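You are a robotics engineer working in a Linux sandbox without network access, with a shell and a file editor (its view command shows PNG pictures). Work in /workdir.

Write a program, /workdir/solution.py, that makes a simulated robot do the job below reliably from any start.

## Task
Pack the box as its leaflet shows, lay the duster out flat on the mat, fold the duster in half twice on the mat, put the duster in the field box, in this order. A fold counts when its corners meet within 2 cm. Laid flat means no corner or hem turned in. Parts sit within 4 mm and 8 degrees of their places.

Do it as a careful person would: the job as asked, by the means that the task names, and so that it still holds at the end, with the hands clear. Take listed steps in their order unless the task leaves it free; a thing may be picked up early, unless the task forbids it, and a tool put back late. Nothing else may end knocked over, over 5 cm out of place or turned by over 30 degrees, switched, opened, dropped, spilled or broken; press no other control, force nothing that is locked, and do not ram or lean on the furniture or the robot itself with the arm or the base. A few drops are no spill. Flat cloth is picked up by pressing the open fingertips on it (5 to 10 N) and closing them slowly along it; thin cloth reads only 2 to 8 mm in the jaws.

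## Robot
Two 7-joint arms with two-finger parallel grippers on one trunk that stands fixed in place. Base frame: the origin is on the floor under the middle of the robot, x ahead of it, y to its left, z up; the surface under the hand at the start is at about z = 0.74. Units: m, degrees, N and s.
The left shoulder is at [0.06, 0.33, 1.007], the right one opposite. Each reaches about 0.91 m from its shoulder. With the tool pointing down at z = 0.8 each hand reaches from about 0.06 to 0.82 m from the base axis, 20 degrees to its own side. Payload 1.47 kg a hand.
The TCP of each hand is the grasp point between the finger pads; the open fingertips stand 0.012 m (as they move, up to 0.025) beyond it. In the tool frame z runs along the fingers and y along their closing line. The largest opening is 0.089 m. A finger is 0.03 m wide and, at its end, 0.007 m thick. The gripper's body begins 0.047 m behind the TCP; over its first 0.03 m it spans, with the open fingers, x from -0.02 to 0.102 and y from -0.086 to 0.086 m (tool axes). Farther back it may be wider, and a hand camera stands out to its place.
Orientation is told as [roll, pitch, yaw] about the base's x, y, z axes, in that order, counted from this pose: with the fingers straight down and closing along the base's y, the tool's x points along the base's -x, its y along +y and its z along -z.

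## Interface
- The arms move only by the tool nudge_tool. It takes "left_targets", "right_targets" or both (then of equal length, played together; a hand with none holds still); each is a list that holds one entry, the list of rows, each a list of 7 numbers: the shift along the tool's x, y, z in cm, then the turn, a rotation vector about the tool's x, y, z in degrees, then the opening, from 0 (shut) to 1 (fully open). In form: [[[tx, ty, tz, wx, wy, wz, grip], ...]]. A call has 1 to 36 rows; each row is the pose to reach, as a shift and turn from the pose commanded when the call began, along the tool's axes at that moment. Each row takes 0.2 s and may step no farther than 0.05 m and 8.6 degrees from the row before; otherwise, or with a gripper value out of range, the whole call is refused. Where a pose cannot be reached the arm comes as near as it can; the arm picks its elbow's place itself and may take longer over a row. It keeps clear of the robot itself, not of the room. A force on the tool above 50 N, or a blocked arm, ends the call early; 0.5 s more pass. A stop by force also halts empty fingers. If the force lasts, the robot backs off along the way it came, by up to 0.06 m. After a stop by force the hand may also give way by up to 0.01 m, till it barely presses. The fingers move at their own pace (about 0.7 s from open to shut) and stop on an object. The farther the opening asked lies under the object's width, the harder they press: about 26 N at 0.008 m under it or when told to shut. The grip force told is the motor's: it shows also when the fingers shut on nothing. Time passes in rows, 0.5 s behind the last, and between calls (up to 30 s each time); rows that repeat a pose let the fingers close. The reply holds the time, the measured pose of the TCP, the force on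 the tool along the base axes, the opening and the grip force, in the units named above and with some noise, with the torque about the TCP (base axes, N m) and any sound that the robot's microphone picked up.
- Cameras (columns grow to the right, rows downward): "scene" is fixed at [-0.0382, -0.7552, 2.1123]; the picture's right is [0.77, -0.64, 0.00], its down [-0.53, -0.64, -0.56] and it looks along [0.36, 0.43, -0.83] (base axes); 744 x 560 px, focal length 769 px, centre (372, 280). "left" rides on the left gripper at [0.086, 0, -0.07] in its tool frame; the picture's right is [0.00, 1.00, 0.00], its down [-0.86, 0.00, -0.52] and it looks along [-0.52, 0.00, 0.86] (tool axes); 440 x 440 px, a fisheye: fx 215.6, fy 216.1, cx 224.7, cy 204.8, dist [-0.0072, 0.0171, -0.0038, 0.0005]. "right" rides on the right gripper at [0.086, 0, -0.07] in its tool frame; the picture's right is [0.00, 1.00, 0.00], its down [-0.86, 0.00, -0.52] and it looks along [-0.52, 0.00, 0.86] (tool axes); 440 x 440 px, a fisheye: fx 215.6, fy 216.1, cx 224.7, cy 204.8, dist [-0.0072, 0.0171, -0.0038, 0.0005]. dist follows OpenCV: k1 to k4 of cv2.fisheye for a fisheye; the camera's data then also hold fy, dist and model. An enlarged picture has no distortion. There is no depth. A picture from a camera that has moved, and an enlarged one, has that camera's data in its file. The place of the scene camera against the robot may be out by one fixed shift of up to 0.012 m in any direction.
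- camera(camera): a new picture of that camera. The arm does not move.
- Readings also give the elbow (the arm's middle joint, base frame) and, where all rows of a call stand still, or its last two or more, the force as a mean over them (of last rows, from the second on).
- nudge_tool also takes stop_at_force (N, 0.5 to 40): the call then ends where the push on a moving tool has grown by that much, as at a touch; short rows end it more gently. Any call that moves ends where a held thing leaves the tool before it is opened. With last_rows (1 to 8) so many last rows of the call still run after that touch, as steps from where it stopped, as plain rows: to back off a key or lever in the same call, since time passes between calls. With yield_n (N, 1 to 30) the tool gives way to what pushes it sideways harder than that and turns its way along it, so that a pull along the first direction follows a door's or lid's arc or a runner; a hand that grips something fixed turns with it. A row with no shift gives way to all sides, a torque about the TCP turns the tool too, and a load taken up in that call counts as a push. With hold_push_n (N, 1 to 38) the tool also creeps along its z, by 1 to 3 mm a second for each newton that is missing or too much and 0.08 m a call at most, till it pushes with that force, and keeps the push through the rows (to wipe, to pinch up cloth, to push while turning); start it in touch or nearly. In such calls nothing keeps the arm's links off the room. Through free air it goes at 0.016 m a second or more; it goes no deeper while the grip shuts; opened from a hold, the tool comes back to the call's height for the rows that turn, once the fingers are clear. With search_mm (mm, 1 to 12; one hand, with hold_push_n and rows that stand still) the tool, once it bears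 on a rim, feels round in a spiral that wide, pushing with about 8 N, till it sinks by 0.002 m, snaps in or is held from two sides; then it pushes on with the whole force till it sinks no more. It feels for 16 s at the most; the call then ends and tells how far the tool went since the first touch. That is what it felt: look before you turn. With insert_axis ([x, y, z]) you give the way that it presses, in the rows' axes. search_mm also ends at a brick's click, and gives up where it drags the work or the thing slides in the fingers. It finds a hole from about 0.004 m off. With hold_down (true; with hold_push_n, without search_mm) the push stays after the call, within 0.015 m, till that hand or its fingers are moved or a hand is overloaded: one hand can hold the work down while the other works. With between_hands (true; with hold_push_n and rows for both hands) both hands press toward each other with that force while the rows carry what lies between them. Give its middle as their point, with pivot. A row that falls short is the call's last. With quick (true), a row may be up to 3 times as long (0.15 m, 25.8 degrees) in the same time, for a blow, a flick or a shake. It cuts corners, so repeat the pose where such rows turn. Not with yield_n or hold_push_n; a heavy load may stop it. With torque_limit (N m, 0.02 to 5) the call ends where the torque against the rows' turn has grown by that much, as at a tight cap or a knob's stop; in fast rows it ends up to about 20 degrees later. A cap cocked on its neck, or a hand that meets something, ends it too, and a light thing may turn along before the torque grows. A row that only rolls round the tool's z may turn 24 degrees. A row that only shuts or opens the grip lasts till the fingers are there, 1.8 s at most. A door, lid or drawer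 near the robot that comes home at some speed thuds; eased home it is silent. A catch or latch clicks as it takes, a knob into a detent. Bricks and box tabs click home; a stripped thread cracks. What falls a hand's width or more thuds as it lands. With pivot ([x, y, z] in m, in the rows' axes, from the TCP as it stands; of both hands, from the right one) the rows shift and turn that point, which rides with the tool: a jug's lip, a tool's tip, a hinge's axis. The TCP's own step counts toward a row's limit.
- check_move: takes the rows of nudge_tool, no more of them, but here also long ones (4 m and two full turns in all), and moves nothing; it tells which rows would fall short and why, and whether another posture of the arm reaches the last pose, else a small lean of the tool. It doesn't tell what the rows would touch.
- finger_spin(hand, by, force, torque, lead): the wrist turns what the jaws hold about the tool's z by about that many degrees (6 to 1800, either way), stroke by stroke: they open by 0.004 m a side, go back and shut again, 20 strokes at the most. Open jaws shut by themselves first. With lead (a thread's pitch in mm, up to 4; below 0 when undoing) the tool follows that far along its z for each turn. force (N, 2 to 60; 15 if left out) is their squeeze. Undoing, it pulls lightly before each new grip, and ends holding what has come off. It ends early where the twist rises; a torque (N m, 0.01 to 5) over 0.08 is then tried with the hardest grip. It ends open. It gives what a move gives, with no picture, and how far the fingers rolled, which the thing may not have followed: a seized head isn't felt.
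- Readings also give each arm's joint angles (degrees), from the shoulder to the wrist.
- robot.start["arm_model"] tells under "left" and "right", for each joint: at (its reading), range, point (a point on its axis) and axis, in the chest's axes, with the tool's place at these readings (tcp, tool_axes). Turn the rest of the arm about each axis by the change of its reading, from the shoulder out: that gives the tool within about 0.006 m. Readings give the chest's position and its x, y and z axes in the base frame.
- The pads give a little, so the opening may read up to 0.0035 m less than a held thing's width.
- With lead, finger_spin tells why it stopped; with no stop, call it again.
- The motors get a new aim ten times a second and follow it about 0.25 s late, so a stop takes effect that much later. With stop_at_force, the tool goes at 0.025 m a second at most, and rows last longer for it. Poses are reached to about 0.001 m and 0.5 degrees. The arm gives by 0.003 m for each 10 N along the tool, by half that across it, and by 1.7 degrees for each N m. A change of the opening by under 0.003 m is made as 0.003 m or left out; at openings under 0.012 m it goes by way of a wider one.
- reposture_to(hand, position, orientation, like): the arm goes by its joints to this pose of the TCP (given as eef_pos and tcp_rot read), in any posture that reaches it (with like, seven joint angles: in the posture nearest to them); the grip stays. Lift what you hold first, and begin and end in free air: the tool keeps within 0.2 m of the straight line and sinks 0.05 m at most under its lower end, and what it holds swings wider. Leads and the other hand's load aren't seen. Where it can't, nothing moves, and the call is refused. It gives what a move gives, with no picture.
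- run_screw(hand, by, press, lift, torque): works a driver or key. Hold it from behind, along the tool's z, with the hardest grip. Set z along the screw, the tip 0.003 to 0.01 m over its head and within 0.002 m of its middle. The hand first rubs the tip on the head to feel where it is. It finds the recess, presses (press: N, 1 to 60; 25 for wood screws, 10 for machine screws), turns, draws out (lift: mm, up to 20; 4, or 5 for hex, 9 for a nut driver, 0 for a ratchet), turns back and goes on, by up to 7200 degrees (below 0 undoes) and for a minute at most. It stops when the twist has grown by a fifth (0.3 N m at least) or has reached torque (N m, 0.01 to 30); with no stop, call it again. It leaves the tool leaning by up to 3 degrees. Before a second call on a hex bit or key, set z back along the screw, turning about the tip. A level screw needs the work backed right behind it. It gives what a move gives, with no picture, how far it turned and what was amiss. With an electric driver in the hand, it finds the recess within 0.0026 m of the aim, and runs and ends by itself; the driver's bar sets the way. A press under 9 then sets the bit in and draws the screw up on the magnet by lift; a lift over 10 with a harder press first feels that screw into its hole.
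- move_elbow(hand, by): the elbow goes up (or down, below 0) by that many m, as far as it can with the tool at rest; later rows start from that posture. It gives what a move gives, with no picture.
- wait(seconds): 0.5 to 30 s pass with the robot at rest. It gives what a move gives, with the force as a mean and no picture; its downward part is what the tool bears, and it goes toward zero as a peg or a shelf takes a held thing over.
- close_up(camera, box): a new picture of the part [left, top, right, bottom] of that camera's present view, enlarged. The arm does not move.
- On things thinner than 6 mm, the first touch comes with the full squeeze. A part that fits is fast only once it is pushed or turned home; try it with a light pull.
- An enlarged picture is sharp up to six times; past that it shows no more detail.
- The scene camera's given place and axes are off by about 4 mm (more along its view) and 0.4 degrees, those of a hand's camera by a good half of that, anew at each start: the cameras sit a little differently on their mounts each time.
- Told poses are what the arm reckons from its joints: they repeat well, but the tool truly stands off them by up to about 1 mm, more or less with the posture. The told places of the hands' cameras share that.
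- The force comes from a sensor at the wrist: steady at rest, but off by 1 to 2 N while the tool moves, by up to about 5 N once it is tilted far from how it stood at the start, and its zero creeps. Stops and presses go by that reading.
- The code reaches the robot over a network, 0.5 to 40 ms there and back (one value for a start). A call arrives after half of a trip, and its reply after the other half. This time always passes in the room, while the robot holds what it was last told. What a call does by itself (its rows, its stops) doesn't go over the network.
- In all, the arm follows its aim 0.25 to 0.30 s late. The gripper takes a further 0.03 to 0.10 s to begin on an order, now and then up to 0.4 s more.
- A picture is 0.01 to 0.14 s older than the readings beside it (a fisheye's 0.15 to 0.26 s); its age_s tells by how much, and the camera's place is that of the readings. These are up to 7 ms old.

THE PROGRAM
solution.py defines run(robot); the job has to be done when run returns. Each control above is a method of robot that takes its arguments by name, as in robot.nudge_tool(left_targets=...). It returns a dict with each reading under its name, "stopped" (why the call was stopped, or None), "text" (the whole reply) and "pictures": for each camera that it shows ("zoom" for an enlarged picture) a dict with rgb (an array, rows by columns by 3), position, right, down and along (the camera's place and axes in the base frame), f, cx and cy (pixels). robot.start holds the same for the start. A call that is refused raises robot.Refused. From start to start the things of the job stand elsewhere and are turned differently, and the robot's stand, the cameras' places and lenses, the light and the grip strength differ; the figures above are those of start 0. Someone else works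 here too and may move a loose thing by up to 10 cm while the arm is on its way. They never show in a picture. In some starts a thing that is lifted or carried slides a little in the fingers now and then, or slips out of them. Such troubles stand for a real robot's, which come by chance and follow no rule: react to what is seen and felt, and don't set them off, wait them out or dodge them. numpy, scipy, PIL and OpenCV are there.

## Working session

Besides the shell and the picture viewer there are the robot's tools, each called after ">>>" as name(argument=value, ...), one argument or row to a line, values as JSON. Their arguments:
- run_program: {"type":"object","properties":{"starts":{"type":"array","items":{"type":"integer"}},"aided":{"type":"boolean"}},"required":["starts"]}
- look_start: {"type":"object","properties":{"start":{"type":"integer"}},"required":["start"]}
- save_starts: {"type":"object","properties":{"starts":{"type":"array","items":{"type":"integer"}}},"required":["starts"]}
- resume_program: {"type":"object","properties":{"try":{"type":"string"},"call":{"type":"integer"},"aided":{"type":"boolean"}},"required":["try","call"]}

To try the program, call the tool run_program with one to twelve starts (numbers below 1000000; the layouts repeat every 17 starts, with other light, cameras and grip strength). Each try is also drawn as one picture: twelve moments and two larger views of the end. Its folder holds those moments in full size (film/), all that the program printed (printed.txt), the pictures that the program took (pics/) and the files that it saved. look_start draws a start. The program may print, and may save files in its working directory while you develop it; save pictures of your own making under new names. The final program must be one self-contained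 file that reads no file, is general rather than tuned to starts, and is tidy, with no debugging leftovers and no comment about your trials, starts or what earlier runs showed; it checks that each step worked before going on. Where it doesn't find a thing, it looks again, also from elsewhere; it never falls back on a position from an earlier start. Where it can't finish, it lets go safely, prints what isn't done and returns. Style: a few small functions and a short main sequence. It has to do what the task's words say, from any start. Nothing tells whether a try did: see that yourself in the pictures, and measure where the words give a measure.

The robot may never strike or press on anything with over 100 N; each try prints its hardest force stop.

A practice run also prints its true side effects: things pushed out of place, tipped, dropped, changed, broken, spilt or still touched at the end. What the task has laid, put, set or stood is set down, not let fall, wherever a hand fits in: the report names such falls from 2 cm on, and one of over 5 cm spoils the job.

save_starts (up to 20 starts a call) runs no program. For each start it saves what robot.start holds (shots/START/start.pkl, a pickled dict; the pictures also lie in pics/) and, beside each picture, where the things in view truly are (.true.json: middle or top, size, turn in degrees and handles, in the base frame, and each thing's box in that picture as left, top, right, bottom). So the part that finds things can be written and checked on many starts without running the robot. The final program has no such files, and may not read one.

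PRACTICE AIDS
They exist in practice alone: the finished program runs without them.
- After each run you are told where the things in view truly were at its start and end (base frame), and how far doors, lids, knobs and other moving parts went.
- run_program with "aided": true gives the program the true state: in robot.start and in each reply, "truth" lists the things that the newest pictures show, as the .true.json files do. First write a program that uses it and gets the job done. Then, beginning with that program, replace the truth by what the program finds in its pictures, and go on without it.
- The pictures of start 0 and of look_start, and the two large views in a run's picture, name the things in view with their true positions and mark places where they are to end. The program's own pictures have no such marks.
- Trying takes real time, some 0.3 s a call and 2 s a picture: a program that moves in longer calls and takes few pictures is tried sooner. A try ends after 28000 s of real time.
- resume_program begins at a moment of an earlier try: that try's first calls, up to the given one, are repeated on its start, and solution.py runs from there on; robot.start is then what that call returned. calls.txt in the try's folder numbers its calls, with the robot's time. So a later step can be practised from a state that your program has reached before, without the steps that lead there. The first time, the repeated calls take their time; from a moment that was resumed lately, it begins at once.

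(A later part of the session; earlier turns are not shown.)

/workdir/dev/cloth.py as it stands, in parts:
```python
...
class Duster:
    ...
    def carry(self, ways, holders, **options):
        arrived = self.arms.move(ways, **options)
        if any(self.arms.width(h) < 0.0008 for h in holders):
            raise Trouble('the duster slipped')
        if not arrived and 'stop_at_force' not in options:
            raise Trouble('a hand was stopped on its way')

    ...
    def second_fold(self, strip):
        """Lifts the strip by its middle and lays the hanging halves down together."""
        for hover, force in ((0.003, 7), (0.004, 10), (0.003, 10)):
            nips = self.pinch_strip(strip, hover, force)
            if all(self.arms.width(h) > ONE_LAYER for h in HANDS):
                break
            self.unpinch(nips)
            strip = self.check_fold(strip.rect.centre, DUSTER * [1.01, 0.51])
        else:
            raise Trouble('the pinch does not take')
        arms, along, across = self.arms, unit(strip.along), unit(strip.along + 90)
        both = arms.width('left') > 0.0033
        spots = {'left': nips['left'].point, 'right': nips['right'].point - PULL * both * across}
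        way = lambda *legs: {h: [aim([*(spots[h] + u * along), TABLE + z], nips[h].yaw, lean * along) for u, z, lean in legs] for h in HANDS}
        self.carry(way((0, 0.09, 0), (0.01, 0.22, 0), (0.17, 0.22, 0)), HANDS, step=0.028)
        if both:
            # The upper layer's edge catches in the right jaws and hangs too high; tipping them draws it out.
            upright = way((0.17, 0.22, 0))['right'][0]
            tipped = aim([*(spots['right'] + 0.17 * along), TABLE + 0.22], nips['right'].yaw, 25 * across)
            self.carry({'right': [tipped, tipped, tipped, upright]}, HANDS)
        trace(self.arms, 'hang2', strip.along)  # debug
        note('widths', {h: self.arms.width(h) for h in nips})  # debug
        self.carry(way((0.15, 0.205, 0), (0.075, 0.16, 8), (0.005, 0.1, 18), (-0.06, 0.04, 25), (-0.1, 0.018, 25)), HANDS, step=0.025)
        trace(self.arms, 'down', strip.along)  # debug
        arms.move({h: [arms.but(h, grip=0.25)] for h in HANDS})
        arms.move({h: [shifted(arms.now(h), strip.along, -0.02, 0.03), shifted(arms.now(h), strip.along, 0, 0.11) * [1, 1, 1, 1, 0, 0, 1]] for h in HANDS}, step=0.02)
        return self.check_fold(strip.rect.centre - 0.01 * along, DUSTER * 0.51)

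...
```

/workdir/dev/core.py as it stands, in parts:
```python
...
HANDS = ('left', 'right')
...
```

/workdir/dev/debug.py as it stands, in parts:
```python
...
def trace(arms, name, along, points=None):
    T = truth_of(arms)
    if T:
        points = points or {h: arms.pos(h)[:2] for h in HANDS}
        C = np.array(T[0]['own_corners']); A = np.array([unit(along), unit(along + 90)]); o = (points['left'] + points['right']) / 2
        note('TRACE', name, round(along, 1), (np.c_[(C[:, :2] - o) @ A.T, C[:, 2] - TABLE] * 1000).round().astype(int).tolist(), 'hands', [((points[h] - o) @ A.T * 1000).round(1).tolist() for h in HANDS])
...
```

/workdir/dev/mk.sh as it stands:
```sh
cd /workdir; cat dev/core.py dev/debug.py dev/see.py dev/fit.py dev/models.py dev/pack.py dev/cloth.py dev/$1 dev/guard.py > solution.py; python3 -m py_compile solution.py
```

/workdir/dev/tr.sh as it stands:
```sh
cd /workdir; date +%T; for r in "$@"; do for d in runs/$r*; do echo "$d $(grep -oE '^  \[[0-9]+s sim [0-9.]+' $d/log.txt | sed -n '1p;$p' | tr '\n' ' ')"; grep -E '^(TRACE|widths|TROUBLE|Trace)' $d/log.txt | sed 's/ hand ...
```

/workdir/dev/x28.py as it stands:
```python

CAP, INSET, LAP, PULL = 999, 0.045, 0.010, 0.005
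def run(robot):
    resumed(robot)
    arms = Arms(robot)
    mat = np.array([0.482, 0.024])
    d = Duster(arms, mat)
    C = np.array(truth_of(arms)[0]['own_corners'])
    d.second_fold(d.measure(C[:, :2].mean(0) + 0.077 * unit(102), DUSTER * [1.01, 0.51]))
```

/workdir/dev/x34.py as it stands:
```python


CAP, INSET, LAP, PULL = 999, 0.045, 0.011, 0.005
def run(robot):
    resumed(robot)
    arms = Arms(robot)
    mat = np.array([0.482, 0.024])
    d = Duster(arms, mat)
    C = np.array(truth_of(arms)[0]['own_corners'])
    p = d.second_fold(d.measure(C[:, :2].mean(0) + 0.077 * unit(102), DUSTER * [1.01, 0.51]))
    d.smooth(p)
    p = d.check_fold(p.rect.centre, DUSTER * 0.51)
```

View /workdir/tmp/m.png

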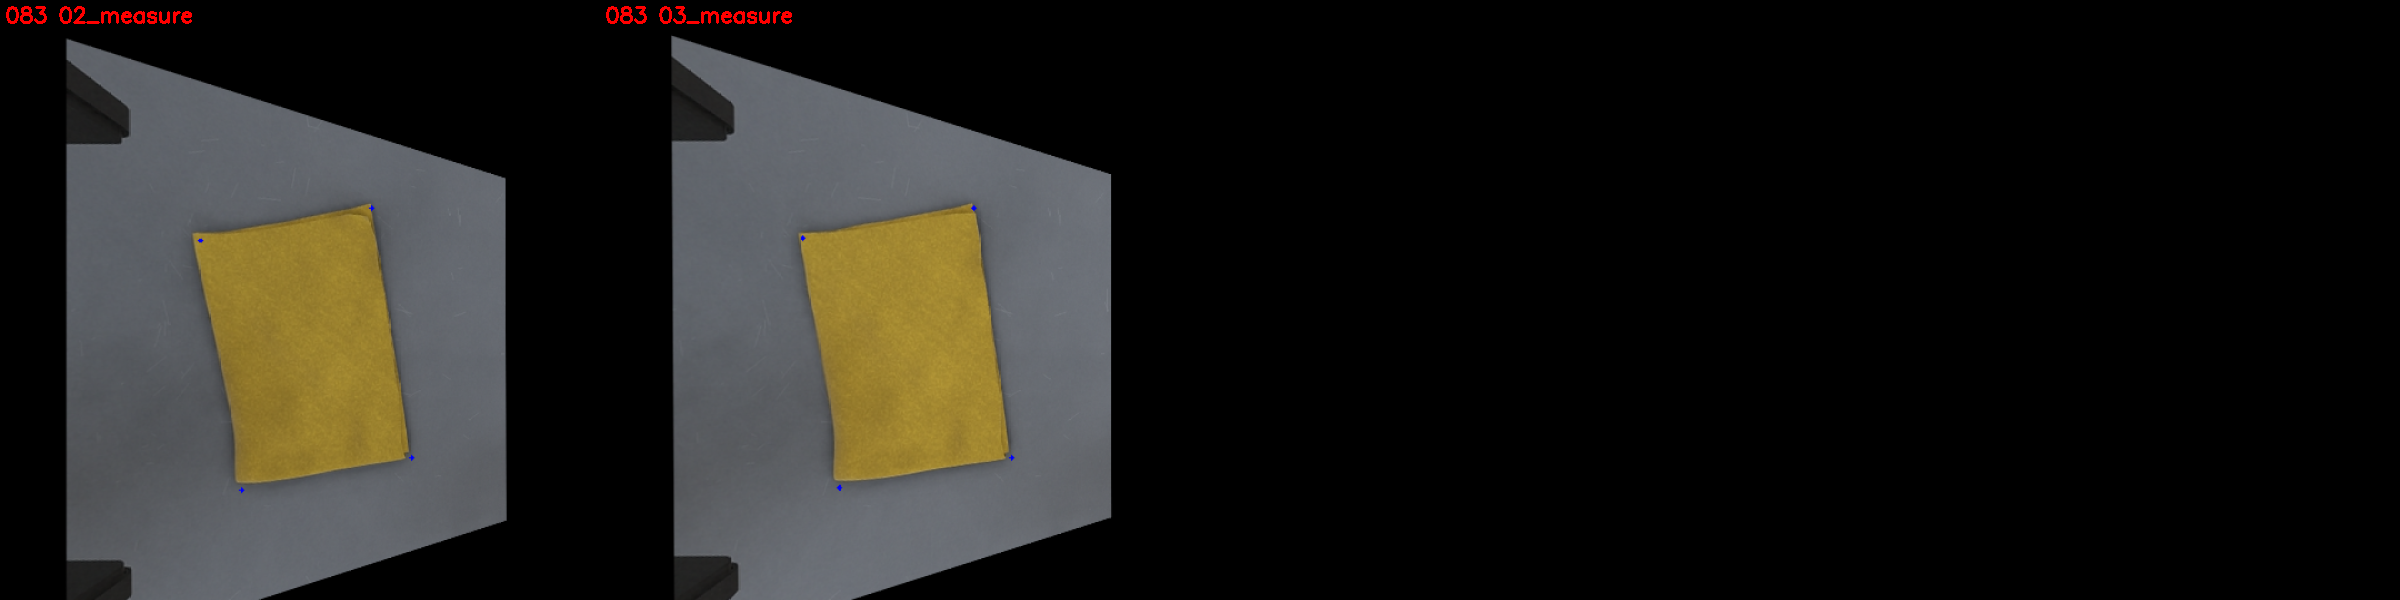

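```bash
cd /workdir && python3 - <<'EOF'
s=open('dev/cloth.py').read()
s=s.replace("(0.17, 0.22, 0)","(0.19, 0.22, 0)").replace("+ 0.17 * along","+ 0.19 * along")
s=s.replace("""        self.carry(way((0.15, 0.205, 0), (0.075, 0.16, 8), (0.005, 0.1, 18), (-0.06, 0.04, 25), (-0.1, 0.018, 25)), HANDS, step=0.025)
""","""        self.carry(way((0.18, 0.205, 0), (0.14, 0.18, 0), (0.045, 0.168, 5)), HANDS, step=0.025)
        trace(self.arms, 'drag', strip.along)  # debug
        self.carry(way((-0.02, 0.11, 15), (-0.08, 0.04, 22), (-0.115, 0.018, 22)), HANDS, step=0.025)
""")
open('dev/cloth.py','w').write(s)
EOF
sh dev/mk.sh x34.py
```

```text
(no output)
```

>>> resume_program(
  try="065_start1",
  call=110,
  aided=true,
)

```text
start 1: the program ran to its end; ended at 276 s after 53 calls; force stops 0; side effects: none; picture: runs/084_start1/film.png
truly, at the start (base frame, m): flight pack middle [0.572, -0.334, 0.795], turned -120.0 degrees; flight pack middle [0.675, -0.358, 0.795], turned 35.0 degrees; glue bottle middle [0.562, -0.432, 0.791], turned 102.0 degrees; propeller tube middle [0.646, -0.458, 0.807], turned 151.0 degrees; cell checker middle [0.619, -0.533, 0.778], turned 120.0 degrees; duster middle [0.592, 0.066, 0.761], its own corners [[0.542, 0.159, 0.741], [0.497, 0.099, 0.747], [0.696, -0.058, 0.741], [0.589, 0.12, 0.749]], 20% lying open; mat top [0.482, 0.024, 0.74], turned -90.0 degrees; field box top [0.343, -0.421, 0.746], turned -90.0 degrees; charging chart middle [0.243, -0.764, 0.873], turned 0.0 degrees; field box middle [0.375, -0.421, 0.763], turned -90.0 degrees
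truly, at the end (base frame, m): flight pack middle [0.572, -0.334, 0.795], turned -120.0 degrees; flight pack middle [0.675, -0.358, 0.795], turned 35.0 degrees; glue bottle middle [0.562, -0.432, 0.791], turned 102.0 degrees; propeller tube middle [0.646, -0.458, 0.807], turned 151.0 degrees; cell checker middle [0.619, -0.533, 0.778], turned 120.0 degrees; duster middle [0.444, -0.008, 0.744], its own corners [[0.543, -0.069, 0.741], [0.553, -0.066, 0.741], [0.556, -0.069, 0.742], [0.55, -0.067, 0.763]], 26% lying open; mat top [0.482, 0.024, 0.74], turned -90.0 degrees; field box top [0.343, -0.421, 0.746], turned -90.0 degrees; field box middle [0.375, -0.421, 0.763], turned -90.0 degrees; field box leaflet middle [0.831, -0.359, 0.873], turned -97.0 degrees
```

```bash
cd /workdir && sh dev/tr.sh 084; grep -E 'NOTE|short' runs/084*/log.txt | cut -c1-200; sh dev/mk.sh x28.py; sed -i 's/^CAP, INSET, LAP, PULL = .*/CAP, INSET, LAP, PULL = 999, 0.045, 0.011, 0.005/' solution.py
```

```text
20:41:03
runs/084_start1   [8s sim 201.6   [280s sim 275.8 
strip 12.6 [[-211,-51,8],[-208,-49,6],[208,-51,1],[202,-49,13]]
pinch2 12.6 [[-190,-55,8],[-190,-52,6],[193,-50,1],[187,-46,14]]
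widths {'left': 0.0061,'right': 0.0037}
hang2 12.6 [[-32,-52,29],[-14,-62,28],[-9,-62,26],[13,-43,29]]
widths {'left': 0.0061,'right': 0.0024}
drag 12.6 [[40,-59,1],[55,-57,1],[64,-63,1],[69,-47,5]]
down 12.6 [[189,-58,1],[200,-56,1],[202,-60,3],[202,-42,17]]
084_1 fold 212x160 s2 max 26 [[-9,-4,0],[2,-2,0],[4,-6,2],[3,12,16]] | fold 210x161 s5 max 23 [[-8,0,0],[3,1,0],[5,-2,1],[0,1,22]]
```

>>> resume_program(
  try="065_start7",
  call=102,
  aided=true,
)

```text
start 7: the program ran to its end; ended at 229 s after 33 calls; force stops 0; side effects: none; picture: runs/085_start7/film.png
truly, at the start (base frame, m): flight pack middle [0.472, -0.585, 0.795], turned -90.0 degrees; flight pack middle [0.597, -0.318, 0.795], turned 163.0 degrees; glue bottle middle [0.671, -0.346, 0.791], turned 14.0 degrees; propeller tube middle [0.554, -0.459, 0.807], turned 107.0 degrees; cell checker middle [0.664, -0.404, 0.778], turned 81.0 degrees; duster middle [0.58, 0.056, 0.76], its own corners [[0.527, 0.15, 0.741], [0.481, 0.082, 0.748], [0.683, -0.082, 0.741], [0.572, 0.126, 0.747]], 20% lying open; mat top [0.482, 0.024, 0.74], turned -90.0 degrees; field box top [0.343, -0.421, 0.746], turned -90.0 degrees; charging chart middle [0.243, -0.764, 0.873], turned 0.0 degrees; field box middle [0.375, -0.421, 0.763], turned -90.0 degrees
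truly, at the end (base frame, m): flight pack middle [0.472, -0.585, 0.795], turned -90.0 degrees; flight pack middle [0.597, -0.318, 0.795], turned 163.0 degrees; glue bottle middle [0.671, -0.346, 0.791], turned 14.0 degrees; propeller tube middle [0.554, -0.459, 0.807], turned 107.0 degrees; cell checker middle [0.664, -0.404, 0.778], turned 81.0 degrees; duster middle [0.434, 0.0, 0.745], its own corners [[0.55, -0.06, 0.75], [0.534, -0.058, 0.75], [0.528, -0.076, 0.744], [0.545, -0.052, 0.747]], 27% lying open; mat top [0.482, 0.024, 0.74], turned -90.0 degrees; field box top [0.343, -0.421, 0.746], turned -90.0 degrees; field box middle [0.375, -0.421, 0.763], turned -90.0 degrees
```

```bash
cd /workdir && sh dev/tr.sh 085
```

```text
20:44:16
runs/085_start7   [6s sim 186.2   [153s sim 229.1 
strip 12.2 [[212,-46,4],[200,-49,2],[-210,-53,5],[-204,-47,1]]
pinch2 12.2 [[193,-49,4],[181,-52,1],[-190,-55,5],[-187,-50,1]]
widths {'left': 0.0024,'right': 0.0024}
hang2 12.2 [[-13,-53,20],[-4,-54,40],[-35,-68,37],[-15,-51,23]]
widths {'left': 0.0024,'right': 0.002}
drag 12.2 [[54,-67,4],[39,-59,5],[20,-73,4],[48,-56,2]]
down 12.2 [[198,-66,10],[182,-62,9],[173,-77,4],[194,-58,7]]
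085_7 fold 214x158 s6 max 30 [[11,1,9],[-5,4,9],[-13,-13,3],[7,9,6]]
```

```bash
cd /workdir && ls runs/065_start1/pics | head -40 | tr '\n' ' '; cat runs/065_start1/pics/$(ls runs/065_start1/pics | grep json | sed -n 12p) | head -c 900; echo; cat dev/tools.py; grep -n -E 'close_up' runs/065_start1/calls.txt | cut -c1-120 | tail -22
```

```text
000_left.json 000_left.png 000_right.json 000_right.png 000_scene.json 000_scene.png 003_zoom.json 003_zoom.png 004_zoom.json 004_zoom.png 014_right.json 014_right.png 017_zoom.json 017_zoom.png 029_left.json 029_left.png 032_zoom.json 032_zoom.png 041_zoom.json 041_zoom.png 056_zoom.json 056_zoom.png 078_zoom.json 078_zoom.png 079_zoom.json 079_zoom.png 097_zoom.json 097_zoom.png 098_zoom.json 098_zoom.png 113_zoom.json 113_zoom.png 114_zoom.json 114_zoom.png 116_zoom.json 116_zoom.png 119_zoom.json 119_zoom.png 120_zoom.json 120_zoom.png {"position": [0.5052, 0.1496, 1.1889], "right": [1.0, 0.0061, -0.0089], "down": [0.0098, -0.8574, 0.5145], "along": [-0.0045, -0.5146, -0.8574], "f": 195.1, "cx": 217.9, "cy": 359.6, "age_s": 0.229}
import json, glob, os, pickle
import numpy as np, cv2
from PIL import Image
def load(png):
    d = json.load(open(png[:-4] + '.json'))
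    for k in ('position', 'right', 'down', 'along', 'dist'):
        if k in d: d[k] = np.array(d[k])
    d['rgb'] = np.array(Image.open(png).convert('RGB'))
    return d
def grid(ims, out, cols=4, scale=1.0):
    ims = [np.dstack([i] * 3) if i.ndim == 2 else i for i in ims]
    ims = [cv2.resize(i, None, fx=scale, fy=scale, interpolation=cv2.INTER_AREA) for i in ims]
    h = max(i.shape[0] for i in ims); w = max(i.shape[1] for i in ims)
    rows = (len(ims) + cols - 1) // cols
    m = np.zeros((h * rows, w * cols, 3), np.uint8)
    for k, i in enumerate(ims): m[k // cols * h:k // cols * h + i.shape[0], k % cols * w:k % cols * w + i.shape[1]] = i
    Image.fromarray(m).save(out)
def label(im, s):
    im = np.ascontiguousarray(im).copy()
    cv2.putText(im, str(s), (5, 22), 0, 0.7, (255, 0, 0), 2); return im
96:96 179.1 s close_up
101:101 186.3 s close_up
103:103 189.1 s close_up
108:108 196.8 s close_up
111:111 200.4 s close_up
112:112 200.5 s close_up
113:113 200.5 s close_up
119:119 209.2 s close_up
123:123 220.9 s close_up
124:124 220.9 s close_up
125:125 220.9 s close_up
127:127 224.1 s close_up
128:128 224.1 s close_up
129:129 224.1 s close_up
134:134 234.3 s close_up
138:138 239.2 s close_up
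139:139 239.3 s close_up
141:141 241.2 s close_up
143:143 242.8 s close_up
154:154 265.1 s close_up
157:157 268.8 s close_up
158:158 268.8 s close_up
```

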